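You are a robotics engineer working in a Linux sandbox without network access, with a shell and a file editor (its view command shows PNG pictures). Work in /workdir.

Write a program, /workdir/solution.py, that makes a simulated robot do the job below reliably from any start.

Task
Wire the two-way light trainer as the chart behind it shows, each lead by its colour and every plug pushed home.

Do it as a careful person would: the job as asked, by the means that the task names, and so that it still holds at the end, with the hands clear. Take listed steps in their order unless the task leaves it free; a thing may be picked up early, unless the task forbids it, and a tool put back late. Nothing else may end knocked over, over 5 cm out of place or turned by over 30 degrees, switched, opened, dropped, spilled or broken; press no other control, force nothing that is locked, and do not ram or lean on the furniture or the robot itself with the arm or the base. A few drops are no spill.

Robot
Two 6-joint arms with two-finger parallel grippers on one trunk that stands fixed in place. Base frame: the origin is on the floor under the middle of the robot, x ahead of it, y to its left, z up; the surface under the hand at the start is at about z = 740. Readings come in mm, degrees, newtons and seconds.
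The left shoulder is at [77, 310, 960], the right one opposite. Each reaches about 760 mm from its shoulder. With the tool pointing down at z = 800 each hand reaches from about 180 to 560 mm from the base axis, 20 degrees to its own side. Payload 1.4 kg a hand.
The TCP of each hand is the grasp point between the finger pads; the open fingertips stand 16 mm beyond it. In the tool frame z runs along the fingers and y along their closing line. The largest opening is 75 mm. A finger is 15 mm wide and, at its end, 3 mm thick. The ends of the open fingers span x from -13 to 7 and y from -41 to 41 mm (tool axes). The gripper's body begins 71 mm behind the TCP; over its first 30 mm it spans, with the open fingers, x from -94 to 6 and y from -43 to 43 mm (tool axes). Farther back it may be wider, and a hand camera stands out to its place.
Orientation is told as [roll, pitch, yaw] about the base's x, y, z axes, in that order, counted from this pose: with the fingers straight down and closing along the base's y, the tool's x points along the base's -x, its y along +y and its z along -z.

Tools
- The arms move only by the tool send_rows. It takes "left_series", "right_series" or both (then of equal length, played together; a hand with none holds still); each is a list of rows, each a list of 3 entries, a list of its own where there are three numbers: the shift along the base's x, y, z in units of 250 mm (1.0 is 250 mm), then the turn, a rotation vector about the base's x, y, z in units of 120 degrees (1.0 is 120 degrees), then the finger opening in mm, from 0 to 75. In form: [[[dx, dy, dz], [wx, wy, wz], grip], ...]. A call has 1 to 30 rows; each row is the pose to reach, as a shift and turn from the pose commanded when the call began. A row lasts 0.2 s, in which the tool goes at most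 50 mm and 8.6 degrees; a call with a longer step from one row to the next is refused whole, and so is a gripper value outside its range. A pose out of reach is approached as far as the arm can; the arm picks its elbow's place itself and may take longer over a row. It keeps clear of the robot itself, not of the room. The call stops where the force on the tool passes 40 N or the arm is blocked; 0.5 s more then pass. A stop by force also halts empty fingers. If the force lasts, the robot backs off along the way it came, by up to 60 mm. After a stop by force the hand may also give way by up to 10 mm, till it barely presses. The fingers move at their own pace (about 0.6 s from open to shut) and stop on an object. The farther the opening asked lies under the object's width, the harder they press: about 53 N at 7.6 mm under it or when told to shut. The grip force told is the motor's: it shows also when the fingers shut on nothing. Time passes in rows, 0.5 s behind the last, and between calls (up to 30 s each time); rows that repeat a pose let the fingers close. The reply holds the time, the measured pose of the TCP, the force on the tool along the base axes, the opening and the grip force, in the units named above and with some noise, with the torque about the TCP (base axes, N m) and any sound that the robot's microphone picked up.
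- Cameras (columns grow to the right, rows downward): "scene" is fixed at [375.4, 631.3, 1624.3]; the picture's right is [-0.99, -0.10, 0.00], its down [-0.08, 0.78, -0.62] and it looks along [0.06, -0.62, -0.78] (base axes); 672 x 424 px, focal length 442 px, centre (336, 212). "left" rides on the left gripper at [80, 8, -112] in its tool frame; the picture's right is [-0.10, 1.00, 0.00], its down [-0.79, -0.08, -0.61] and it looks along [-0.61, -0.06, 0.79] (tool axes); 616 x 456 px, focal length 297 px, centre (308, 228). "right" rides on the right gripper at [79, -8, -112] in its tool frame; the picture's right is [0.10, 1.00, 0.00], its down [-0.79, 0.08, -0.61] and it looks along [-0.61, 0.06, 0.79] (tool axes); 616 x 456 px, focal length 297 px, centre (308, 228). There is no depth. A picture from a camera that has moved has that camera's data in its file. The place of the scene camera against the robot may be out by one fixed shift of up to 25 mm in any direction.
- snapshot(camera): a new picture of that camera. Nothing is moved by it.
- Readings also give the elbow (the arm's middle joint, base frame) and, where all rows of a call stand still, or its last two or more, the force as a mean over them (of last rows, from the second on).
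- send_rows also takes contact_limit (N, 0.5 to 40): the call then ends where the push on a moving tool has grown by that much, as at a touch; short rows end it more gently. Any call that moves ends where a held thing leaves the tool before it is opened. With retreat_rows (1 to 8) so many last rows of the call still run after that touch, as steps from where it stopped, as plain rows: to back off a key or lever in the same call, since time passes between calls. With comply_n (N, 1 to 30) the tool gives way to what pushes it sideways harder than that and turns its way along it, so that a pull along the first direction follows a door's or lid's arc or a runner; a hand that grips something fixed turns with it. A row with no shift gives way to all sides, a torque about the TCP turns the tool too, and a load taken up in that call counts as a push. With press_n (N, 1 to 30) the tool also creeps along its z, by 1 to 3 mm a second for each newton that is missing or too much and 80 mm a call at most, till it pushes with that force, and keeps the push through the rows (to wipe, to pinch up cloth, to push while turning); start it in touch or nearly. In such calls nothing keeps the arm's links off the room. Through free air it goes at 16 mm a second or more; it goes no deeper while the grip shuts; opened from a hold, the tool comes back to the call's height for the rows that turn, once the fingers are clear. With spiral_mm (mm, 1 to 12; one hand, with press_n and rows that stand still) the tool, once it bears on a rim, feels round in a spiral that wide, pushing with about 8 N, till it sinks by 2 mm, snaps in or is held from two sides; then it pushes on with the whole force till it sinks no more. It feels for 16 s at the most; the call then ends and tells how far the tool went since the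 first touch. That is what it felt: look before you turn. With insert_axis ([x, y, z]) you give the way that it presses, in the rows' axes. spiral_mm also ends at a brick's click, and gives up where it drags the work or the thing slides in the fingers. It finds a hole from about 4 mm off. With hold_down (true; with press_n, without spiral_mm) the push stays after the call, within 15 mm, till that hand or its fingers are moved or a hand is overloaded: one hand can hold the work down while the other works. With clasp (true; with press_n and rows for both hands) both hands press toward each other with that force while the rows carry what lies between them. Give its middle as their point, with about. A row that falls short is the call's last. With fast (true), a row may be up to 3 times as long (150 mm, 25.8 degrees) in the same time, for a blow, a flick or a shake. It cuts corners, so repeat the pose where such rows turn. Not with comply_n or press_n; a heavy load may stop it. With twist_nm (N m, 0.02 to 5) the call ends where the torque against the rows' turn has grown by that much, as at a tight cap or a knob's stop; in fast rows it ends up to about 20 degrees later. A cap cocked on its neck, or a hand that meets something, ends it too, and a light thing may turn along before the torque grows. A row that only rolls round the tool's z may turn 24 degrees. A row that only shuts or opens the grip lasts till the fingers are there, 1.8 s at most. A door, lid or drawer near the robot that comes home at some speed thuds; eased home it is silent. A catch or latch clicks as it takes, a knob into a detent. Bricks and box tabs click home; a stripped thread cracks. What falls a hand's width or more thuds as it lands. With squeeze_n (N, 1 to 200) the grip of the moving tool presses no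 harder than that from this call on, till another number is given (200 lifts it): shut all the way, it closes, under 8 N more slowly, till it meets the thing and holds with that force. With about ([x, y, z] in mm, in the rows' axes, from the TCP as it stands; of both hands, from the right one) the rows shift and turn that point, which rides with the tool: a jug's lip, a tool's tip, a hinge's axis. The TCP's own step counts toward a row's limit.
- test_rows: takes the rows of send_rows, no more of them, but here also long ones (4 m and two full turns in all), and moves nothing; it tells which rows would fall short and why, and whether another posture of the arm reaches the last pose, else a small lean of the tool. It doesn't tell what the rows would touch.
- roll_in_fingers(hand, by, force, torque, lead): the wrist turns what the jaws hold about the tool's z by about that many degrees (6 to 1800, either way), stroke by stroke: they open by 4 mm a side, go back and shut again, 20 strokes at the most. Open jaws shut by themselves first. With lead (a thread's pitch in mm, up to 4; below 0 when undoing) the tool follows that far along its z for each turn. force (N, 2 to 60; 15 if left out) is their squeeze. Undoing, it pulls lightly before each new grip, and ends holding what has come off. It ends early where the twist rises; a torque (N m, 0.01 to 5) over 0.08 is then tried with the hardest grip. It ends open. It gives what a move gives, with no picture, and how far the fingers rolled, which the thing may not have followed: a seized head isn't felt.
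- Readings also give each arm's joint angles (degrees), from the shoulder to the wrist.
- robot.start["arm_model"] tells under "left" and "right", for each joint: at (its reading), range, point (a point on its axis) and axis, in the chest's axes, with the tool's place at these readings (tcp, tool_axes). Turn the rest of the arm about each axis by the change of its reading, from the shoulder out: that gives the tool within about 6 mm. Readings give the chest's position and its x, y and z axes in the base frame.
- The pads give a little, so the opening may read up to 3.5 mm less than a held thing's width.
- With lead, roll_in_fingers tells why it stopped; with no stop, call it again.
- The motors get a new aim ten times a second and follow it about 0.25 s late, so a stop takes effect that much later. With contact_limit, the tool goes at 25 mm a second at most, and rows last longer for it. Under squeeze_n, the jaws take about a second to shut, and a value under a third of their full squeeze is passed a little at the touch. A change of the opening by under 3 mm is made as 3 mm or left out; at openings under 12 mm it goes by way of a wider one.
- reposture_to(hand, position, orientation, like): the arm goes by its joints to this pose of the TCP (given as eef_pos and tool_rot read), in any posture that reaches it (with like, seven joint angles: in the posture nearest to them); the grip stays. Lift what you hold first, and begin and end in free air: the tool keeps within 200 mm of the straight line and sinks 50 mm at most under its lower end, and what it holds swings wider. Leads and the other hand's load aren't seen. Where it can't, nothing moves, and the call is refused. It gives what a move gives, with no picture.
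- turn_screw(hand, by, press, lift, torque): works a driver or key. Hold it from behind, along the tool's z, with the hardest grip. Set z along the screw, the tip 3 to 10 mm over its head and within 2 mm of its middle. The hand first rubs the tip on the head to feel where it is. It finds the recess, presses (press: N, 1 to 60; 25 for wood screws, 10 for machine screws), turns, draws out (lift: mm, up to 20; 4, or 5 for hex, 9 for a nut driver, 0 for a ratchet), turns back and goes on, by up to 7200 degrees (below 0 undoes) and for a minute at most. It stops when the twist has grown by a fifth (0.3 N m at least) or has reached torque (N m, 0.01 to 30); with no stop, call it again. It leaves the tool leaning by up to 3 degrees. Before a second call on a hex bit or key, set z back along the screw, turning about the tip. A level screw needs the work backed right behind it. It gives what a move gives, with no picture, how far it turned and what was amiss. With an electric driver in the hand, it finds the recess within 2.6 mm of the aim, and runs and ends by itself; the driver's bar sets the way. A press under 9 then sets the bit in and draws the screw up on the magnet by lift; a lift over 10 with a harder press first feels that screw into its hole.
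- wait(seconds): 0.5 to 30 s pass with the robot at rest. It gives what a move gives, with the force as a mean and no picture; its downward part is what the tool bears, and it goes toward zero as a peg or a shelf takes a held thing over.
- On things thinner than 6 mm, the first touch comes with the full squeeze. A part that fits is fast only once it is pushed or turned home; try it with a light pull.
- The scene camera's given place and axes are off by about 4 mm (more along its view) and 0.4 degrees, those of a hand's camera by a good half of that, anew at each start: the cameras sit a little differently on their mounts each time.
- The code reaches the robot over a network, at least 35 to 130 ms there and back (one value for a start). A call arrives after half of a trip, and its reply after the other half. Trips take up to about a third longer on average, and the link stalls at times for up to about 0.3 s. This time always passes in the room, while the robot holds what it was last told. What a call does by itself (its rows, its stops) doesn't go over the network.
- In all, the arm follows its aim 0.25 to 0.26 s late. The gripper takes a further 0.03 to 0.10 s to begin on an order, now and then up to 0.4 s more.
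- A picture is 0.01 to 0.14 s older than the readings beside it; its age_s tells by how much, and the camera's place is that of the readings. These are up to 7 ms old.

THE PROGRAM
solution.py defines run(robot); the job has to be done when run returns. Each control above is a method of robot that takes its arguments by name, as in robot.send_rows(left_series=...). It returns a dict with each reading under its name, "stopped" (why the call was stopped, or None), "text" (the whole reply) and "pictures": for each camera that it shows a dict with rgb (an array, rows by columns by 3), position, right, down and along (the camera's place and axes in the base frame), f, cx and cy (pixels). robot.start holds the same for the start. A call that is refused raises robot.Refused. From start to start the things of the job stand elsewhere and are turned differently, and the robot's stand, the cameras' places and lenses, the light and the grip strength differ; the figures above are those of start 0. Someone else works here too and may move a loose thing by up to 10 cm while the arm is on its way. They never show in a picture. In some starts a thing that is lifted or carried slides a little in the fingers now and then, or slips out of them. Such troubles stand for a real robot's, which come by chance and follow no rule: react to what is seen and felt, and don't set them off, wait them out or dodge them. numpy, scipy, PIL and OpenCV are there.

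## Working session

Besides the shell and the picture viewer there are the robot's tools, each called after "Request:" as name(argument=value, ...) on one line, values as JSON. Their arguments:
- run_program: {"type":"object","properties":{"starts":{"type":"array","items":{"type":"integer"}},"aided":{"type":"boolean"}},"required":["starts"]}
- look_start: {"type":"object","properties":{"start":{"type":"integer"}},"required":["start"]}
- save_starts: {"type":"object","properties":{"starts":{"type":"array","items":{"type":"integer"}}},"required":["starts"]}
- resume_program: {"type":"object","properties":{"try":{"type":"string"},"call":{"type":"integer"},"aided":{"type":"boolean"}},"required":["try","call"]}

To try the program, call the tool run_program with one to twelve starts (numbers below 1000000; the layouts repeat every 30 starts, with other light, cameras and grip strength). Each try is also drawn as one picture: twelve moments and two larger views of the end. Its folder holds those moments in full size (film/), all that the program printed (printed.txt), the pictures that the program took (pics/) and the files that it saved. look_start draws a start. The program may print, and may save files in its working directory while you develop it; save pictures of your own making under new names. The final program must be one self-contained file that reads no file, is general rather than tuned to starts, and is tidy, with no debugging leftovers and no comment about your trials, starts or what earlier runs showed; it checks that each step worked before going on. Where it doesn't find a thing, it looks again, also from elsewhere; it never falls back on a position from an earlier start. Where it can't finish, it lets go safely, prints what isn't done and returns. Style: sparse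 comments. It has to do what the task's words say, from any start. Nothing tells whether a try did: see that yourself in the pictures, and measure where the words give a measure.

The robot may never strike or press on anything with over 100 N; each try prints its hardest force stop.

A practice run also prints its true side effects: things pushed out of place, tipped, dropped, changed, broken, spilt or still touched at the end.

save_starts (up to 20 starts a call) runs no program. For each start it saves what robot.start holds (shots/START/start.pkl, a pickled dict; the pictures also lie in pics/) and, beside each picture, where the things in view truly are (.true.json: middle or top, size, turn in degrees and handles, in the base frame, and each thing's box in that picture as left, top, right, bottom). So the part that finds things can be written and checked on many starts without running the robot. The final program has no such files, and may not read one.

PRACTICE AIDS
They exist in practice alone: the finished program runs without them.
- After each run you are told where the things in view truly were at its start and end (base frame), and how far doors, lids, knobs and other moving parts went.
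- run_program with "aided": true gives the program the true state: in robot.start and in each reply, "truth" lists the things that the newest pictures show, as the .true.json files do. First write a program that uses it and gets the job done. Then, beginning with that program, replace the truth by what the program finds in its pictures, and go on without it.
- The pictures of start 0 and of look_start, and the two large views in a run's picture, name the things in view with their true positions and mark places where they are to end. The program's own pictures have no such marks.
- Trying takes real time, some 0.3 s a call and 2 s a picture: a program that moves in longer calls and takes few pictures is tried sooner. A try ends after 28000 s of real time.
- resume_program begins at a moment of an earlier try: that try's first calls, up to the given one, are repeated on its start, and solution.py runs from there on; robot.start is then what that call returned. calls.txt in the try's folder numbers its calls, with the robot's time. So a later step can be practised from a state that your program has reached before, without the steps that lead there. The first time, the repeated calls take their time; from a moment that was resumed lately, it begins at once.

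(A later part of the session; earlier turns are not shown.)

View /workdir/dev/t.png

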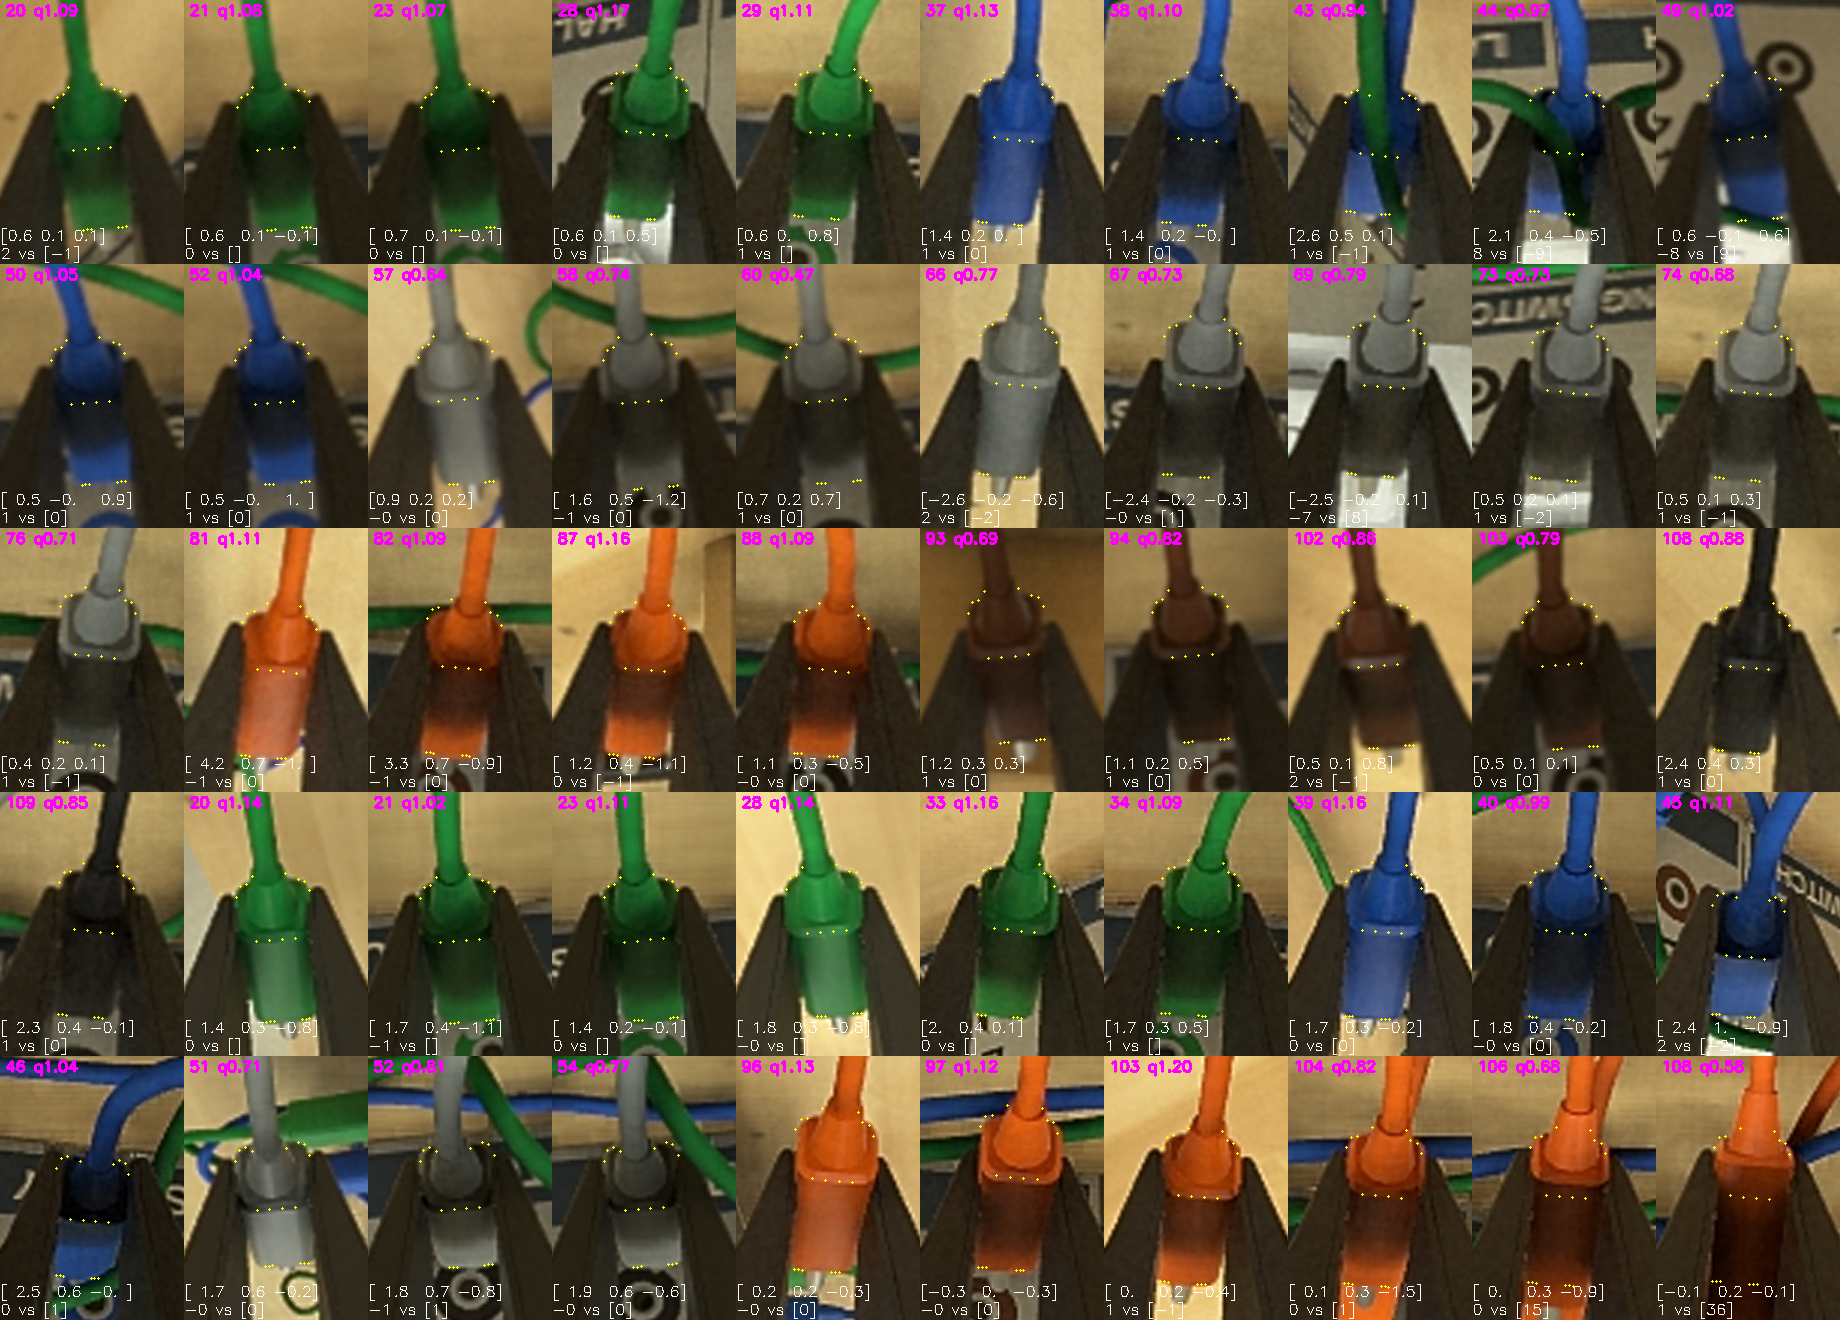

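```bash
cd /workdir/dev; ls -la; cat mk.sh; wc -l p*_*.py; cat p1_geom.py p2_arm.py
```

```text
total 338328
drwxr-xr-x 3 agent agent      4096 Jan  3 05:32 .
drwxr-xr-x 8 agent agent      4096 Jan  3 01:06 ..
-rw-r--r-- 1 agent agent       765 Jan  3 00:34 an1.py
-rw-r--r-- 1 agent agent      1366 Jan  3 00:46 an10.py
-rw-r--r-- 1 agent agent       899 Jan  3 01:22 an11.py
-rw-r--r-- 1 agent agent       438 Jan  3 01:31 an12.py
-rw-r--r-- 1 agent agent       747 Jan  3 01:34 an13.py
-rw-r--r-- 1 agent agent      1066 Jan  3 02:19 an14.py
-rw-r--r-- 1 agent agent       732 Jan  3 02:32 an15.py
-rw-r--r-- 1 agent agent      1594 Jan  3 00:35 an2.py
-rw-r--r-- 1 agent agent 217881017 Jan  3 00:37 an3.pkl
-rw-r--r-- 1 agent agent      1905 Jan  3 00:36 an3.py
-rw-r--r-- 1 agent agent      2358 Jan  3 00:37 an4.py
-rw-r--r-- 1 agent agent       855 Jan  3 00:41 an5.py
-rw-r--r-- 1 agent agent       871 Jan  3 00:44 an6.py
-rw-r--r-- 1 agent agent      2642 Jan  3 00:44 an7.py
-rw-r--r-- 1 agent agent      1305 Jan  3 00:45 an8.py
-rw-r--r-- 1 agent agent      1507 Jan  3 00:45 an9.py
-rw-r--r-- 1 agent agent      1711 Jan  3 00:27 base0.py
-rw-r--r-- 1 agent agent      5465 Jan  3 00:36 face0.py
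-rw-r--r-- 1 agent agent   5915339 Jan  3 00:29 geo1.pkl
-rw-r--r-- 1 agent agent      2083 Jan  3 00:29 geo1.py
-rw-r--r-- 1 agent agent       796 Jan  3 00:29 geo2.pkl
-rw-r--r-- 1 agent agent      1489 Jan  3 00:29 geo2.py
-rw-r--r-- 1 agent agent      1351 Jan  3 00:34 kin.py
-rw-r--r-- 1 agent agent      1859 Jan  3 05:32 lib.py
-rw-r--r-- 1 agent agent   4245595 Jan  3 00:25 m0.png
-rw-r--r-- 1 agent agent   4200095 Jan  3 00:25 m1.png
-rw-r--r-- 1 agent agent   4216062 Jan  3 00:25 m2.png
-rw-r--r-- 1 agent agent   4210064 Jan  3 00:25 m3.png
-rwxr-xr-x 1 agent agent       156 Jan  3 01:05 mk.sh
-rw-r--r-- 1 agent agent       488 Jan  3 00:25 mont.py
drwxr-xr-x 2 agent agent      4096 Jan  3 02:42 old
-rw-r--r-- 1 agent agent      4919 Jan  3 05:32 p1_geom.py
-rw-r--r-- 1 agent agent      8975 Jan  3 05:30 p2_arm.py
-rw-r--r-- 1 agent agent      9235 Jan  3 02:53 p3_face.py
-rw-r--r-- 1 agent agent      8444 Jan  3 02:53 p4_plug.py
-rw-r--r-- 1 agent agent      2001 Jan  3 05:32 p4b_hand.py
-rw-r--r-- 1 agent agent      3848 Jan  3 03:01 p5_move.py
-rw-r--r-- 1 agent agent      7839 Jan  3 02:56 p6_plan.py
-rw-r--r-- 1 agent agent     20550 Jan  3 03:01 p7_job.py
-rw-r--r-- 1 agent agent   3135041 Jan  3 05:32 t.png
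-rw-r--r-- 1 agent agent   3843714 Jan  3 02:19 t2.png
-rw-r--r-- 1 agent agent      1306 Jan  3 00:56 t_cal.py
-rw-r--r-- 1 agent agent      1035 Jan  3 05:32 t_hand.py
-rw-r--r-- 1 agent agent       441 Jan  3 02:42 t_ik.py
-rw-r--r-- 1 agent agent      1140 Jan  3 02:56 t_plan.py
-rw-r--r-- 1 agent agent       493 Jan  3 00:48 t_plug.py
-rw-r--r-- 1 agent agent       648 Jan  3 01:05 t_reach.py
-rw-r--r-- 1 agent agent      1051 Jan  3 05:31 t_x.py
-rw-r--r-- 1 agent agent       860 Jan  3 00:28 tile.py
-rw-r--r-- 1 agent agent      2443 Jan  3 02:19 trainers.pkl
-rw-r--r-- 1 agent agent      2477 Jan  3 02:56 trainers2.pkl
-rw-r--r-- 1 agent agent       602 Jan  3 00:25 truth.py
-rw-r--r-- 1 agent agent  98495886 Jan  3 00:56 tv0.pkl
-rw-r--r-- 1 agent agent      4968 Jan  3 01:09 x1.py
-rw-r--r-- 1 agent agent       919 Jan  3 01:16 x2.py
-rw-r--r-- 1 agent agent      1440 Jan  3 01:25 x3.py
-rw-r--r-- 1 agent agent      1890 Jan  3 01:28 x4.py
-rw-r--r-- 1 agent agent       731 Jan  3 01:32 x5.py
-rw-r--r-- 1 agent agent      2159 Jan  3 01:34 x6.py
-rw-r--r-- 1 agent agent      1219 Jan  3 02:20 x7.py
-rw-r--r-- 1 agent agent      2644 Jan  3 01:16 xhead.py
#!/bin/bash
# usage: mk.sh parts... -> solution.py
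cd /workdir/dev; cat "$@" > ../solution.py; python3 -m py_compile ../solution.py && wc -l ../solution.py
  160 p1_geom.py
  185 p2_arm.py
  179 p3_face.py
  156 p4_plug.py
   32 p4b_hand.py
   76 p5_move.py
  132 p6_plan.py
  376 p7_job.py
 1296 total
"""Wire the two-way light trainer: find each plug, pick it up and push it into its socket."""
import collections
import itertools
import pickle, time, traceback  #DBG

import cv2
import numpy as np
from scipy.optimize import least_squares, minimize

TABLE = 740.0
SIDES = ('left', 'right')

# Trainer frame: origin in the middle of the socket row, x into the panel, y left, z up.
SOCKET_HEIGHT = 40.0
GROUP = 126.0
SOCKET_Y = [-((i // 3 - 1.5) * GROUP + (i % 3 - 1) * 36.0) for i in range(12)]
SOCKET_LABELS = 'PE N L COM 1 2 1 2 COM L N PE'.split()
CHART = {'green': (0, 11), 'blue': (1, 10), 'brown': (2, 3),
         'black': (4, 6), 'grey': (5, 7), 'orange': (8, 9)}
YELLOW_LABEL = np.array([52.0, 189.0, 34.0])

# Plug frame: origin in the middle of the body, x along the pin.
BODY, HALF, PIN, TAIL = 15.0, 6.0, 31.0, 24.0
HOME = 14.3

DOWN = np.diag([-1.0, 1.0, -1.0])
LOG = []  #DBG
def dbg(*a):  #DBG
    with open('dbg.txt', 'a') as f:  #DBG
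        print(*[np.round(x, 1).tolist() if isinstance(x, (np.ndarray, float, np.floating)) else x for x in a], file=f)  #DBG


def rot(degrees):
    return cv2.Rodrigues(np.radians(np.asarray(degrees, float)))[0]


def rotvec(R):
    return np.degrees(cv2.Rodrigues(R)[0].ravel())


def about(axis, degrees):
    angle = np.radians(degrees)
    i, j = (axis + 1) % 3, (axis + 2) % 3
    R = np.zeros(np.shape(angle) + (3, 3))
    R[..., axis, axis] = 1
    R[..., i, i] = R[..., j, j] = np.cos(angle)
    R[..., j, i], R[..., i, j] = np.sin(angle), -np.sin(angle)
    return R


def rot_z(degrees):
    return about(2, degrees)


def wrap(degrees):
    return (degrees + 180.0) % 360.0 - 180.0


def heading(v):
    return np.degrees(np.arctan2(v[..., 1], v[..., 0]))


def norm(v):
    return np.linalg.norm(v, axis=-1)


def ramp(x, zero, one):
    return np.clip((x - zero) / (one - zero), 0, 1)


def blur(image, sigma):
    return cv2.GaussianBlur(image, (0, 0), sigma)


def corners(xs, ys, zs):
    return np.array(list(itertools.product(xs, ys, zs)), float)


def hand_rotation(yaw, tilt=0.0, roll=0.0):
    """Fingers down, leaning forward by tilt and rolled about the forward direction."""
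    return rot_z(yaw) @ about(0, roll) @ about(1, -tilt) @ DOWN


def hand_angles(R):
    """The yaw, tilt and roll of hand_rotation."""
    M = R @ DOWN
    return np.degrees([np.arctan2(-M[0, 1], M[1, 1]), np.arctan2(M[2, 0], M[2, 2]), np.arcsin(M[2, 1])])


class Pose:
    """One rigid pose, or an array of them."""

    def __init__(self, p, R=np.eye(3)):
        self.p, self.R = np.array(p, float), R

    def __matmul__(self, other):
        return Pose((self.R @ other.p[..., None])[..., 0] + self.p, self.R @ other.R)

    def __call__(self, points):
        return np.asarray(points) @ self.R.swapaxes(-1, -2) + (self.p if self.p.ndim == 1 else self.p[..., None, :])

    def __getitem__(self, index):
        return Pose(self.p[index], self.R[index])

    def inv(self):
        back = self.R.swapaxes(-1, -2)
        return Pose(-(back @ self.p[..., None])[..., 0], back)

    def moved(self, shift):
        return Pose(self.p + shift, self.R)

    @property
    def yaw(self):
        return heading(self.R[..., 0])


class Camera:
    """A pinhole camera; its pose is given in the frame of the points it projects."""

    def __init__(self, pose, f, centre):
        self.pose, self.f, self.centre = pose, f, np.array(centre, float)

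    def at(self, pose):
        return Camera(pose, self.f, self.centre)

    def seen_from(self, frame):
        return self.at(frame.inv() @ self.pose)

    def project(self, points):
        q = (points - self.pose.p) @ self.pose.R
        return q[..., :2] / np.maximum(q[..., 2:], 5.0) * self.f + self.centre

    def ray(self, pixels):
        d = (np.asarray(pixels, float) - self.centre) / self.f
        return np.concatenate([d, np.ones_like(d[..., :1])], -1) @ self.pose.R.T

    def on_level(self, pixels, z):
        d = self.ray(pixels)
        return self.pose.p + d * (z - self.pose.p[2]) / np.minimum(d[..., 2:], -1e-3)

    def sample(self, images, points):
        uv = self.project(points).astype(np.float32)
        return [cv2.remap(im, uv[..., 0], uv[..., 1], cv2.INTER_LINEAR) for im in images]

    def silhouette(self, solids, shape, grow=0):
        mask = np.zeros(shape[:2], np.uint8)
        for solid in solids:
            if ((solid - self.pose.p) @ self.pose.R[:, 2]).max() > 5:
                hull = cv2.convexHull(self.project(solid).round().astype(np.int32))
                cv2.fillConvexPoly(mask, hull, 1)
        return cv2.dilate(mask, np.ones((2 * grow + 1,) * 2, np.uint8)).astype(np.float32)


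def stated_camera(picture):
    axes = np.array([picture['right'], picture['down'], picture['along']], float).T
    u, _, vt = np.linalg.svd(axes)
    return Camera(Pose(picture['position'], u @ vt), picture['f'],
                  (picture['cx'] - 0.5, picture['cy'] - 0.5))


FINGER = np.array([[8, 0, 16], [8, 3, 16], [-4, 0, 16], [-4, 3, 16], [8, 7, -8], [-20, 0, -8],
                   [-20, 7, -8], [8, 27, -52], [8, 26, -66], [8, 0, -66], [-52, 0, -52],
                   [-52, 27, -52], [-94, 27, -66], [-94, 0, -66]], float)
FINGER_APEX = np.array([8.5, 1.2, 12.5])
JOINTS = [0, 1, 3, 4, 5, 6]
STICTION = np.array([0.45, 0.9, 0.9, 0.65, 0.55, 0.55])
STIFFNESS = np.array([80.0, 80.0, 80.0, 12.0, 11.0, 11.0])
DETOURS = corners((0, 12, -12, 30, -30, 60, -60, 90, -90), (0, -12, -25, 10),
                  (0, 10, -10, 22, -22, 40, -40, 65, -65, 100, -100, 150, -150, -220))


def fingertips(opening):
    return corners((8, -4), (-opening / 2 - 3, opening / 2 + 3), (16,))


def gripper_solids(opening):
    solids = [part * [1, s, 1] + [0, s * opening / 2, 0]
              for s in (1, -1) for part in (FINGER[:7], FINGER[4:])]
    return solids + [corners((8, -94), (-46, 46), (-64, -100))]


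class Setback(Exception):
    """A step did not work and has to be begun again."""


class Arm:
    """Kinematics of one arm, with the errors between its readings and its true pose."""

    def __init__(self, start, side):
        model, chest = start['arm_model'][side], np.array(start['chest position'], float)
        self.side, self.sign = side, 1 if side == 'left' else -1
        self.q0 = np.array(model['at'], float)[JOINTS]
        self.limits = np.array(model['range'], float)[JOINTS]
        self.points = np.array(model['point'], float)[JOINTS] + chest
        axes = np.array(model['axis'], float)[JOINTS]
        self.axes = axes / np.linalg.norm(axes, axis=1)[:, None]
        self.tool0 = Pose(np.array(model['tcp']) + chest, rot(rotvec(np.array(model['tool_axes']).T)))
        self.base = self.points[0]
        self.measure_links()
        self.q = self.q0.copy()
        self.read(start)
        self.cmd, self.aim = self.q.copy(), self.fk(self.q)
        self.grip = 75.0
        self.lens = stated_camera(start['pictures'][side])
        self.stated_mount = self.fk(self.q).inv() @ self.lens.pose
        self.mount_shift = np.zeros(3)
        # Six joint offsets, sag of shoulder and elbow with reach, turn of the camera on its mount.
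        self.errors = np.zeros(11)

    def measure_links(self):
        tool, _, points = self.chain(np.array([0.0, 0, 90, 90, 90, 0]))
        wrist = np.r_[points[5, :2], points[4, 2]]
        self.wrist, self.drop = tool.inv()(wrist), points[3, 2] - wrist[2]
        self.shoulder = (points[1] - self.base)[[2, 0]]
        self.links = np.diff(points[1:4, [2, 0]], axis=0)

    def read(self, reply):
        roll, pitch, yaw = reply[self.side + '_tool_rot']
        R = rot_z(yaw) @ about(1, pitch) @ about(0, roll) @ DOWN
        self.q = self.joints_of(Pose(reply[self.side + '_eef_pos'], R),
                                np.array(reply[self.side + '_joint angles'], float)[JOINTS])
        self.opening = reply[self.side + '_opening']
        self.force = np.array(reply[self.side + '_ft_force'], float)

    def joints_of(self, pose, near):
        q = self.ik(pose, near)
        return near if q is None else q

    def chain(self, q):
        R, t, axes, points = np.eye(3), np.zeros(3), [], []
        for axis, point, angle in zip(self.axes, self.points, q - self.q0):
            axes.append(R @ axis)
            points.append(R @ point + t)
            R = R @ rot(axis * angle)
            t = points[-1] - R @ point
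        return Pose(t, R) @ self.tool0, np.array(axes), np.array(points)

    def fk(self, q):
        return self.chain(q)[0]

    def ik(self, pose, q):
        q = np.array(q, float)
        for _ in range(25):
            tool, axes, points = self.chain(q)
            J = np.vstack([np.radians(np.cross(axes, tool.p - points)).T, axes.T])
            error = np.r_[pose.p - tool.p, rotvec(pose.R @ tool.R.T)]
            if np.abs(error).max() < 0.005:
                return q
            step = np.linalg.solve(J.T @ J + 1e-4 * np.eye(6), J.T @ error)
            q += step * min(1.0, 25.0 / np.abs(step).max())
        return None

    def joint_error(self, q, errors=None):
        e = self.errors if errors is None else errors
        return e[:6] + np.array([0, e[6], e[7], 0, 0, 0]) * (q[..., 1:2] - 30.0) / 30.0

    def tool(self, q=None, errors=None):
        q = self.q if q is None else q
        return self.fk(q + self.joint_error(q, errors))

    def mount(self, errors=None):
        e = self.errors if errors is None else errors
        # Turned about the fingertips, whose place in the picture is known.
        turn, pivot = rot(e[8:]), FINGER_APEX * [1, 0, 1]
        return Pose(pivot - turn @ pivot, turn) @ self.stated_mount.moved(self.mount_shift)

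    def posture(self, pose):
        """Joint readings, in closed form, that put the true tool at each pose."""
        wrist = pose.p + pose.R @ self.wrist - self.base
        azimuth = heading(wrist)
        M = rot_z(-azimuth) @ pose.R @ DOWN
        pitch = np.arctan2(M[..., 0, 2], M[..., 2, 2])
        span = np.stack([wrist[..., 2] + self.drop * np.cos(pitch),
                         norm(wrist[..., :2]) + self.drop * np.sin(pitch)], -1) - self.shoulder
        (a, b), (upper, fore) = norm(self.links), heading(self.links)
        bend = np.arccos(np.clip((norm(span) ** 2 - a * a - b * b) / (2 * a * b), -1, 1))
        q1 = heading(span) - np.degrees(np.arctan2(b * np.sin(bend), a + b * np.cos(bend))) - upper
        q2 = 90 + np.degrees(bend) - (fore - upper)
        q = np.stack([-self.sign * azimuth, q1, q2, 180 + np.degrees(pitch) - q1 - q2,
                      90 - self.sign * np.degrees(np.arcsin(np.clip(M[..., 1, 2], -1, 1))),
                      self.sign * np.degrees(np.arctan2(M[..., 1, 0], M[..., 1, 1]))], -1)
        return q - self.joint_error(q)

    def leeway(self, pose):
        """Degrees left to the nearest joint limit, with the elbow kept bent and the wrist off the trunk."""
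        q = self.posture(pose)
        low, high = np.maximum(self.limits[:, 0] + 2, [-110, -25, 24, -90, 30, -180]), self.limits[:, 1] - 2
        return np.minimum(q - low, np.minimum(high, [110, 110, 160, 90, 150, 180]) - q).min(-1)

    def solve(self, pose):
        q = self.posture(pose)
        if self.leeway(pose) < -1:
            raise Setback('a pose is out of reach')
        q = self.joints_of(pose, q + self.joint_error(q))
        return q - self.joint_error(q)

    def near(self, p, yaw, tilt=25.0, roll=0.0):
        """Joints for the reachable pose that is most like the one given."""
        turn, lean, pull = DETOURS.T
        outward = rot_z(heading(p - self.base))[:, 0]
        poses = Pose(p + pull[:, None] * outward, hand_rotation(yaw + turn, tilt + lean, roll))
        cost = np.abs(DETOURS) @ [0.7, 1, 1] + 100 * np.maximum(0, 3 - self.leeway(poses))
        return self.solve(poses[cost.argmin()])

    def give(self, q, force, point, torque=np.zeros(3)):
        """How far the soft joints must be aimed beyond q to exert a force at a point of the tool."""
        tool, axes, points = self.chain(q + self.joint_error(q))
        return np.degrees((axes * (np.cross(tool(point) - points, force) / 1000 + torque)).sum(1) / STIFFNESS)


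class View:
    """One picture of a hand camera."""

    def __init__(self, arm, picture):
        self.arm, self.rgb, self.opening = arm, np.asarray(picture['rgb']), arm.opening
        self.q = arm.joints_of(stated_camera(picture).pose @ arm.stated_mount.inv(), arm.q)
        self.in_hand = arm.lens.at(arm.mount())
        self.free = 1 - self.in_hand.silhouette(gripper_solids(self.opening), self.rgb.shape, 4)
        self.measured = None

    @property
    def camera(self):
        return self.arm.lens.at(self.measured or self.arm.tool(self.q) @ self.arm.mount())


def fingertip_shift(arm, views):
    """How far the camera sits from its stated place, by the tips of the open fingers."""
    bright = np.max([v.rgb.max(-1) for v in views], 0).astype(np.float32)
    tips = np.array([FINGER_APEX * [1, s, 1] + [0, s * views[0].opening / 2, 0] for s in (-1, 1)])
    found = []
    for u, v in arm.lens.at(arm.stated_mount).project(tips):
        patch = cv2.resize(cv2.getRectSubPix(bright, (41, 51), (u, v + 5)), None, fx=4, fy=4,
                           interpolation=cv2.INTER_CUBIC)
        dark = patch < (np.percentile(patch, 4) + np.percentile(patch[:120], 60)) / 2
        _, labels, stats, _ = cv2.connectedComponentsWithStats(dark.astype(np.uint8))
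        rows, cols = np.nonzero(labels == 1 + stats[1:, 4].argmax())
        band = cols[(rows > rows.min() + 8) & (rows < rows.min() + 24)]
        if not 3 < len(band) / 60 < 11:
            return None
        found.append([u - 20.4 + band.mean() / 4, v - 20.4 + rows.min() / 4])
    fit = least_squares(lambda d: (arm.lens.at(arm.stated_mount.moved(d)).project(tips) - found).ravel(),
                        np.zeros(3))
    return fit.x if np.abs(fit.fun).max() < 1.0 and norm(fit.x) < 12 else None
```

```bash
cd /workdir/dev; cat p3_face.py p4_plug.py
```

```text
def arc(x, z, a, b, start, end):
    t = np.radians(np.linspace(start, end, 12))
    return list(zip(x + a * np.cos(t), z + b * np.sin(t)))


GLYPHS = {
    'N': [[(-3.8, 15.8), (-3.8, 26.2), (3.8, 15.8), (3.8, 26.2)]],
    'L': [[(-2.8, 26.2), (-2.8, 16), (4, 16)]],
    '1': [[(-2.8, 24.3), (0.4, 26.2), (0.4, 16)], [(-2.9, 16), (3.4, 16)]],
    '2': [arc(0, 23.5, 2.9, 2.8, 170, -35) + [(-3.1, 16.8), (-3.1, 16), (3.3, 16)]],
    'PE': [[(-8.2, 16), (-8.2, 25.5)] + arc(-4.4, 22.9, 2.7, 2.6, 90, -90) + [(-8.2, 20.3)],
           [(8.2, 25.5), (2.1, 25.5), (2.1, 16.2), (8.4, 16.2)], [(2.1, 21), (7.8, 21)]],
    'COM': [arc(-9.4, 21, 3.5, 3.7, 40, 320), arc(-0.6, 21, 3.5, 3.7, 0, 360),
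            [(5.7, 17.2), (5.7, 24.8), (9, 17.2), (12.3, 24.8), (12.3, 17.2)]]}
PANEL_Y, PANEL_Z, CELL = 270, 42, 12


def draw_panel(k=8):
    image = np.full((2 * PANEL_Z * k, 2 * PANEL_Y * k), 160, np.uint8)

    def pixel(u, v):
        return int(round((u + PANEL_Y) * k - 0.5)), int(round((PANEL_Z - v) * k - 0.5))

    cv2.rectangle(image, pixel(-PANEL_Y, PANEL_Z), pixel(PANEL_Y, 34), 240, -1)
    for i, text in enumerate((21, 39, 50, 14)):
        u = (i - 1.5) * GROUP
        cv2.rectangle(image, pixel(u - 60, -19), pixel(u + 60, -35), 50, -1)
        cv2.rectangle(image, pixel(u - text, -23), pixel(u + text, -31.2), 100, -1)
    for u in (-GROUP, 0, GROUP):
        cv2.rectangle(image, pixel(u - 0.5, 34), pixel(u + 0.5, -38), 50, -1)
    for y, label in zip(SOCKET_Y, SOCKET_LABELS):
        for radius, shade in ((8.4, 40), (4.8, 160), (2.7, 45)):
            cv2.circle(image, pixel(-y, 0), round(radius * k), shade, -1)
        for stroke in GLYPHS[label]:
            line = np.array([pixel(u - y, v) for u, v in stroke])
            cv2.polylines(image, [line], False, 35, int(k * (1.5 if label == 'COM' else 1.9)))
    return image.astype(np.float32)


def panel_grid(half_y, half_z, k=1):
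    y, z = np.meshgrid(half_y - (np.arange(2 * half_y * k) + 0.5) / k,
                       half_z - (np.arange(2 * half_z * k) + 0.5) / k)
    return np.stack([0 * y, y, z], -1)


def masked_blur(image, mask, sigma):
    return blur(image * mask, sigma) / (blur(mask, sigma) + 1e-3)


def band_pass(image, mask):
    d = masked_blur(image, mask, 2.5) - masked_blur(image, mask, 9)
    return d / np.sqrt(blur(d * d * mask, 12) + 25) * mask


class PanelLevel:
    """The drawn front panel at k pixels per mm, blurred by sigma mm."""

    def __init__(self, k, sigma, least):
        self.k, self.sigma, self.least, self.points = k, sigma, least, panel_grid(PANEL_Y, PANEL_Z, k)
        small = cv2.resize(draw_panel(), None, fx=k / 8, fy=k / 8, interpolation=cv2.INTER_AREA)
        self.image = blur(small, np.hypot(sigma, 0.45) * k)
        self.gradient = -k * np.stack(np.gradient(self.image)[::-1], -1)
        y, z = self.points[..., 1], self.points[..., 2]
        self.valid = ((np.abs(y) < 252) & (z > -37.5) & (z < 40)).astype(np.float32)

    def cells(self, a):
        n, (h, w) = CELL * self.k, a.shape[:2]
        return a.reshape(h // n, n, w // n, n, -1).transpose(0, 2, 1, 3, 4).reshape(h * w // n ** 2, n * n, -1)


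class Panel:
    """Finds a camera's pose in the trainer frame by matching the printed front panel."""

    def __init__(self):
        self.levels = [PanelLevel(1, 2.5, 0.3), PanelLevel(1, 1.2, 0.5), PanelLevel(2, 0.5, 0.6)]
        self.bands = band_pass(self.levels[1].image, self.levels[1].valid)

    def slide(self, grey, free, camera, reach):
        image, mask = camera.sample([grey, free], panel_grid(PANEL_Y + reach[0], PANEL_Z + reach[1]))
        match = cv2.matchTemplate(band_pass(image, (mask > 0.99).astype(np.float32)), self.bands, cv2.TM_CCORR)
        _, best, _, (col, row) = cv2.minMaxLoc(match)
        return best, camera.at(camera.pose.moved([0, col - reach[0], row - reach[1]]))

    def refine(self, grey, free, camera, schedule):
        """Returns the camera, the matched cells, their share of those in view, and the covariance."""
        prior, total = np.diag([20.0 ** -2] * 3 + [np.radians(3) ** -2] * 3), np.zeros(6)
        for level in (self.levels[i] for i in schedule):
            image, mask = camera.sample([grey, free], level.points)
            mask = (mask > 0.99).astype(np.float32)
            w = level.cells((blur(mask, level.sigma * level.k) > 0.9) * level.valid)
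            count = w.sum(1, keepdims=True) + 1e-6
            seen, drawn, gradient = [
                (a - (a * w).sum(1, keepdims=True) / count) * w for a in
                map(level.cells, (masked_blur(image, mask, level.sigma * level.k), level.image, level.gradient))]
            dd, ss = (drawn ** 2).sum((1, 2)) + 1e-6, (seen ** 2).sum((1, 2)) + 1e-6
            match, gain = (seen * drawn).sum((1, 2)) / np.sqrt(dd * ss), np.sqrt(ss / dd)
            usable = (count.ravel() > 0.4 * w.shape[1]) & (dd > 100 * count.ravel())
            if usable.sum() < 10:
                return camera, 0, 0.0, None
            relative = gain / np.median(gain[usable])
            weight = 6 * (usable & (match > level.least) & (relative > 0.35) & (relative < 2.5)) / (dd * (1.06 - match))
            gradient = gradient - drawn * (gradient * drawn).sum(1, keepdims=True) / dd[:, None, None]
            H = gradient.transpose(0, 2, 1) @ gradient * weight[:, None, None]
            b = (gradient * (drawn - seen / gain[:, None, None])).sum(1) * weight[:, None]
            ray = level.cells(level.points).mean(1) - camera.pose.p
            motion = np.concatenate([np.tile(np.eye(3), (len(ray), 1, 1)),
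                                     np.cross(np.eye(3), ray[:, None]).transpose(0, 2, 1)], 2)
            J = motion[:, 1:] - ray[:, 1:, None] / ray[:, :1, None] * motion[:, :1]
            information = (J.transpose(0, 2, 1) @ H @ J).sum(0) + prior
            step = np.linalg.solve(information, np.einsum('cia,ci->a', J, b) - prior @ total)
            total += step
            camera = camera.at(Pose(camera.pose.p - step[:3], rot(-np.degrees(step[3:])) @ camera.pose.R))
        matched = int((match[usable] > 0.75).sum())
        return camera, matched, matched / usable.sum(), np.linalg.inv(information)

    def locate(self, view, guesses, reach, hidden=()):
        grey = view.rgb[..., :2].min(-1).astype(np.float32)
        free = view.free * (1 - guesses[0].silhouette(hidden, grey.shape, 2))
        starts = sorted((self.slide(grey, free, g, reach) for g in guesses), key=lambda s: -s[0])[:5]
        rough = [self.refine(grey, free, camera, (0, 0, 0, 1, 1)) for _, camera in starts]
        return self.refine(grey, free, max(rough, key=lambda r: r[1])[0], (1, 2, 2, 2))


class Calibration:
    """Fits the trainer's place and the arms' errors to sightings of the panel and touches of the table."""
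    SPREAD = np.array([1.0, 0.7, 0.7, 2.5, 2.5, 2.5, 0.3, 0.3, 0.3, 0.3, 0.3])
    AHEAD = np.array([0.0, 0.0, 180.0])

    def __init__(self, arms):
        self.arms, self.records = arms, []
        self.place = np.array([0.0, 0.0, TABLE + SOCKET_HEIGHT, 0.0])

    @property
    def trainer(self):
        return Pose(self.place[:3], rot_z(self.place[3]))

    def count(self, arm):
        return sum(owner is arm for owner, _ in self.records)

    def add_sighting(self, view, seen, covariance):
        arm, q, G = view.arm, view.q, np.diag([1.0] * 3 + [np.degrees(1)] * 3)
        G[:3, 3:] = np.cross(np.eye(3), seen.R @ self.AHEAD).T
        spread = 9 * G @ covariance @ G.T + np.diag([0.8 ** 2] * 3 + [0.25 ** 2] * 3)
        whiten = np.linalg.cholesky(np.linalg.inv(spread)).T

        def misfit(place, errors):
            camera = Pose(place[:3], rot_z(place[3])).inv() @ arm.tool(q, errors) @ arm.mount(errors)
            return whiten @ np.r_[seen(self.AHEAD) - camera(self.AHEAD), rotvec(seen.R @ camera.R.T)]

        self.add(arm, misfit)

    def add_touch(self, arm):
        q, tips = arm.q, fingertips(arm.opening)
        self.add(arm, lambda place, errors: arm.tool(q, errors)(tips)[:, 2:].min(0) - TABLE)

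    def add(self, arm, misfit):
        self.records.append((arm, misfit))
        x = np.concatenate([self.place] + [arm.errors for arm in self.arms])
        spread = np.r_[1e3, 1e3, 1.5, 1e2, self.SPREAD, self.SPREAD]
        mean = np.r_[self.place[:2], TABLE + SOCKET_HEIGHT, self.place[3], np.zeros(22)]
        rows = []
        for arm, misfit in self.records[:12] + self.records[12:][-28:]:
            index = np.r_[:4, np.arange(11) + 4 + 11 * self.arms.index(arm)]
            r = misfit(x[:4], x[index[4:]])
            J = np.zeros((len(r), len(x)))
            for i, y in zip(index, x[index] + 0.05 * np.eye(15)):
                J[:, i] = (misfit(y[:4], y[4:]) - r) / 0.05
            rows.append((r, J))
        step = np.zeros(len(x))
        for i in range(5):
            A, b = np.diag(spread ** -2.0), (mean - x) / spread ** 2
            for r, J in rows:
                weight = 1 / (1 + norm(r + J @ step) ** 2 / (4 + 2 * len(r))) if i else 1.0
                A, b = A + weight * J.T @ J, b - weight * J.T @ r
            step = np.linalg.solve(A, b)
        x = x + step
        self.place = x[:4]
        for i, arm in enumerate(self.arms):
            arm.errors = x[4 + 11 * i:15 + 11 * i]
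def ring(x, radius):
    t = np.radians(np.arange(0, 360, 45))
    return np.stack([0 * t + x, radius * np.cos(t), radius * np.sin(t)], -1)


PLUG_BODY = np.vstack([corners((1 - BODY, BODY - 1), (-HALF, HALF), (-4.4, 4.4)),
                       corners((1 - BODY, BODY - 1), (-4.4, 4.4), (-HALF, HALF)), ring(-BODY, 5.2), ring(BODY, 5.2)])
PLUG_TAIL = np.vstack([ring(-BODY, 3.9), ring(-TAIL, 2.5)])
PLUG_PIN = np.vstack([ring(BODY, 2.0), ring(PIN, 2.0)])
TRAINER_SOLIDS = [corners((-2, 102), (-271, 271), (-40, 36)), corners((12, 92), (-225, 105), (34, 50)),
                  corners((25, 80), (-215, -163), (34, 72))]


def colour_features(rgb, free=1.0):
    """Log ratios red/green and blue/green and log brightness, with the wood as reference."""
    image = rgb.astype(np.float32)
    r, g, b = np.moveaxis(image + 1, -1, 0)
    wood = (r > 1.08 * g) & (r < 1.5 * g) & (b < 0.75 * g) & (b > 0.42 * g) & (g > 70) & (free > 0)
    if wood.sum() > 500:
        image = image * (np.float32([205, 165, 100]) / np.median(image[wood], 0))
    r, g, b = np.moveaxis(np.log(blur(image, 0.6) + 10), -1, 0)
    return r - g, b - g, (r + g + b) / 3


def colour_map(features, colour):
    red, blue, light = features
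    tests = {
        'blue': lambda: [ramp(blue - red, -0.1, 0.45), ramp(blue, -0.1, 0.1)],
        'green': lambda: [ramp(red, -0.05, -0.4), ramp(blue, -0.1, -0.35)],
        'orange': lambda: [ramp(red, 0.33, 0.52), ramp(blue + 0.5 * light, 1.85, 1.65) + ramp(light, 4.45, 4.65)],
        'brown': lambda: [ramp(red + 0.25 * blue, 0.14, 0.26), ramp(light, 4.85, 4.5), ramp(blue, -0.95, -0.75)],
        'grey': lambda: [ramp(blue - red, -0.55, -0.3), ramp(blue - red, 0.3, 0.1), ramp(red, -0.2, -0.08),
                         ramp(light, 4.1, 4.4)],
        'black': lambda: [ramp(light, 4.7, 4.3), ramp(red, 0.36, 0.24), ramp(red, -0.25, -0.1), ramp(blue, 0.3, 0.1)],
        'wood': lambda: [ramp(red, 0.08, 0.14), ramp(red, 0.45, 0.36), ramp(blue, -0.28, -0.38), ramp(light, 4.2, 4.5)],
        'yellow': lambda: [ramp(blue, -0.85, -1.05), ramp(red, 0.42, 0.34), ramp(red, 0.0, 0.08), ramp(light, 4.3, 4.5)],
    }
    return np.min(tests[colour](), 0).astype(np.float32)


def yellow_labels(rgb, camera):
    """Trainer poses suggested by its yellow supply label."""
    mask = colour_map(colour_features(rgb), 'yellow') > 0.5
    mask = cv2.morphologyEx(mask.astype(np.uint8), cv2.MORPH_CLOSE, np.ones((3, 3), np.uint8))
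    found = []
    for contour in cv2.findContours(mask, cv2.RETR_EXTERNAL, cv2.CHAIN_APPROX_NONE)[0]:
        if len(contour) > 30:
            outline = camera.on_level(contour[:, 0], TABLE + SOCKET_HEIGHT + YELLOW_LABEL[2])[:, :2].astype(np.float32)
            centre, size, angle = cv2.minAreaRect(outline)
            if 50 < min(size) and max(size) < 110 and cv2.contourArea(outline) > 0.7 * size[0] * size[1]:
                yaw = (angle + 45) % 90 - 45
                place = np.r_[centre, TABLE + SOCKET_HEIGHT] - rot_z(yaw) @ (YELLOW_LABEL * [1, 1, 0])
                found.append((abs(min(size) - 72) + abs(max(size) - 80), Pose(place, rot_z(yaw))))
    return found


def lying(x, y, yaw):
    return Pose([x, y, TABLE + HALF], rot_z(yaw))


class Patch:
    """An enlarged cut-out of some maps, on which solids can be drawn to a fraction of a pixel."""

    def __init__(self, camera, maps, centre, radius):
        depth = max((centre - camera.pose.p) @ camera.pose.R[:, 2], 40.0)
        zoom = 2.5 * depth / camera.f
        size = int(2.5 * 2 * radius)
        self.camera = Camera(camera.pose, camera.f * zoom,
                             (camera.centre - camera.project(centre)) * zoom + size / 2)
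        warp = np.c_[np.eye(2) * zoom, self.camera.centre - camera.centre * zoom]
        self.maps = [cv2.warpAffine(m, warp, (size, size)) for m in maps]

    def draw(self, solids, pose):
        mask = np.zeros(self.maps[0].shape, np.uint8)
        for solid in solids:
            hull = cv2.convexHull((self.camera.project(pose(solid)) * 16).astype(np.int32))
            cv2.fillConvexPoly(mask, hull, 255, cv2.LINE_AA, 4)
        return mask.astype(np.float32) / 255


def climb(score, start, steps, evaluations=90):
    simplex = np.vstack([start, start + np.diag(steps)])
    return minimize(lambda x: -score(x), start, method='Nelder-Mead',
                    options={'initial_simplex': simplex, 'maxfev': evaluations, 'xatol': 0.1, 'fatol': 1e9}).x


class TableScan:
    """Looks for plugs that lie on the table in one picture."""

    def __init__(self, rgb, camera, free, hidden):
        self.camera = camera
        self.free = free * (1 - camera.silhouette(hidden, rgb.shape, 1))
        self.features = colour_features(rgb, self.free)
        self.wood = colour_map(self.features, 'wood')
        self.other = {c: colour_map(self.features, c) for c in CHART}

    def sees(self, points):
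        steep = norm(points - self.camera.pose.p) < 2.0 * (self.camera.pose.p[2] - TABLE)
        return steep & (self.camera.sample([self.free], points)[0] > 0.99)

    def candidates(self, colour, centre, radius):
        """Peaks of a bar-shaped filter, turned in steps, over the table seen from above."""
        axis = np.arange(-radius, radius + 1, 2.0)
        y, x = np.meshgrid(centre[1] + axis, centre[0] + axis)
        points = np.stack([x, y, 0 * x + TABLE + HALF], -1)
        own, wood, free = self.camera.sample([self.other[colour] * self.free, self.wood * self.free, self.free], points)
        own *= np.linalg.norm(points - self.camera.pose.p, axis=-1) < 3.0 * (self.camera.pose.p[2] - TABLE)
        dy, dx = np.meshgrid(np.arange(-24, 25, 2.0), np.arange(-24, 25, 2.0))
        responses = []
        for angle in np.radians(np.arange(0, 180, 15)):
            along = np.abs(dx * np.cos(angle) + dy * np.sin(angle))
            across = np.abs(dy * np.cos(angle) - dx * np.sin(angle))
            core, flank = 1.0 * (along < 15) * (across < 5), 1.0 * (along < 15) * (across > 11) * (across < 17)
            responses.append(cv2.filter2D(own, -1, core / core.sum() - 0.7 * flank / flank.sum()))
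        best = np.max(responses, 0) * (blur(wood, 10) > 0.15 * blur(free, 10))
        peaks = np.argwhere((best > 0.42) & (best == cv2.dilate(best, np.ones((5, 5), np.uint8))))
        peaks = sorted(map(tuple, peaks), key=lambda rc: -best[rc])[:6]
        return [np.array([x[rc], y[rc], 15.0 * np.argmax([r[rc] for r in responses])]) for rc in peaks]

    def fit(self, colour, start):
        """Fits the plug's outline; returns its score and pose."""
        others = np.max([m for c, m in self.other.items() if c != colour], 0) * (1 - self.other[colour])
        patch = Patch(self.camera, [self.other[colour], others, self.free, self.wood], lying(*start).p, 62)
        own, others, free, wood = patch.maps
        gain = (2 * own - 1 + 0.7 * others) * free
        x = climb(lambda x: (gain * patch.draw([PLUG_BODY, PLUG_TAIL], lying(*x))).sum(), start, [2, 2, 8])
        pose = lying(*x)
        body = patch.draw([PLUG_BODY], pose)
        margin = cv2.dilate(body, np.ones((19, 19), np.uint8)) - cv2.dilate(body, np.ones((7, 7), np.uint8))

        def share(image, mask, unseen):
            return ((image * mask * free).sum() + 20 * unseen) / ((mask * free).sum() + 20)

        def outside(solid):
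            return patch.draw([solid], pose) * (1 - body)

        cord = max(share(own, outside(np.vstack([ring(-TAIL, 1), ring(-TAIL - 16, 1) + [0, s, -1]])), 0.4)
                   for s in range(-8, 9, 2))
        score = (share(own + 0.5 * others, body, 0) - share(own, margin, 0)
                 + 0.4 * (share(own, outside(PLUG_TAIL), 0.4) + cord - 2)
                 - 0.3 * share(own, outside(PLUG_PIN * [1, 1.8, 1.8]), 0.4)
                 - 0.3 * share(own, outside(np.vstack([ring(PIN + 3, 1.5), ring(PIN + 12, 1.5)])), 0.2)
                 - ramp(share(wood, margin, 0), 0.25, 0.0) * 0.5
                 - ramp((body * free).sum() / (body.sum() + 1), 0.85, 0.3))
        return score, pose

    def plugs(self, colour, centre, radius):
        fits = [self.fit(colour, start + [0, 0, flip])
                for start in self.candidates(colour, centre, radius) for flip in (0, 180)]
        found = []
        for score, pose in sorted(fits, key=lambda f: -f[0]):
            if score > 0.3 and all(norm(pose.p - other.p) > 11 for _, other in found):
                found.append((score, pose))
        return found
```

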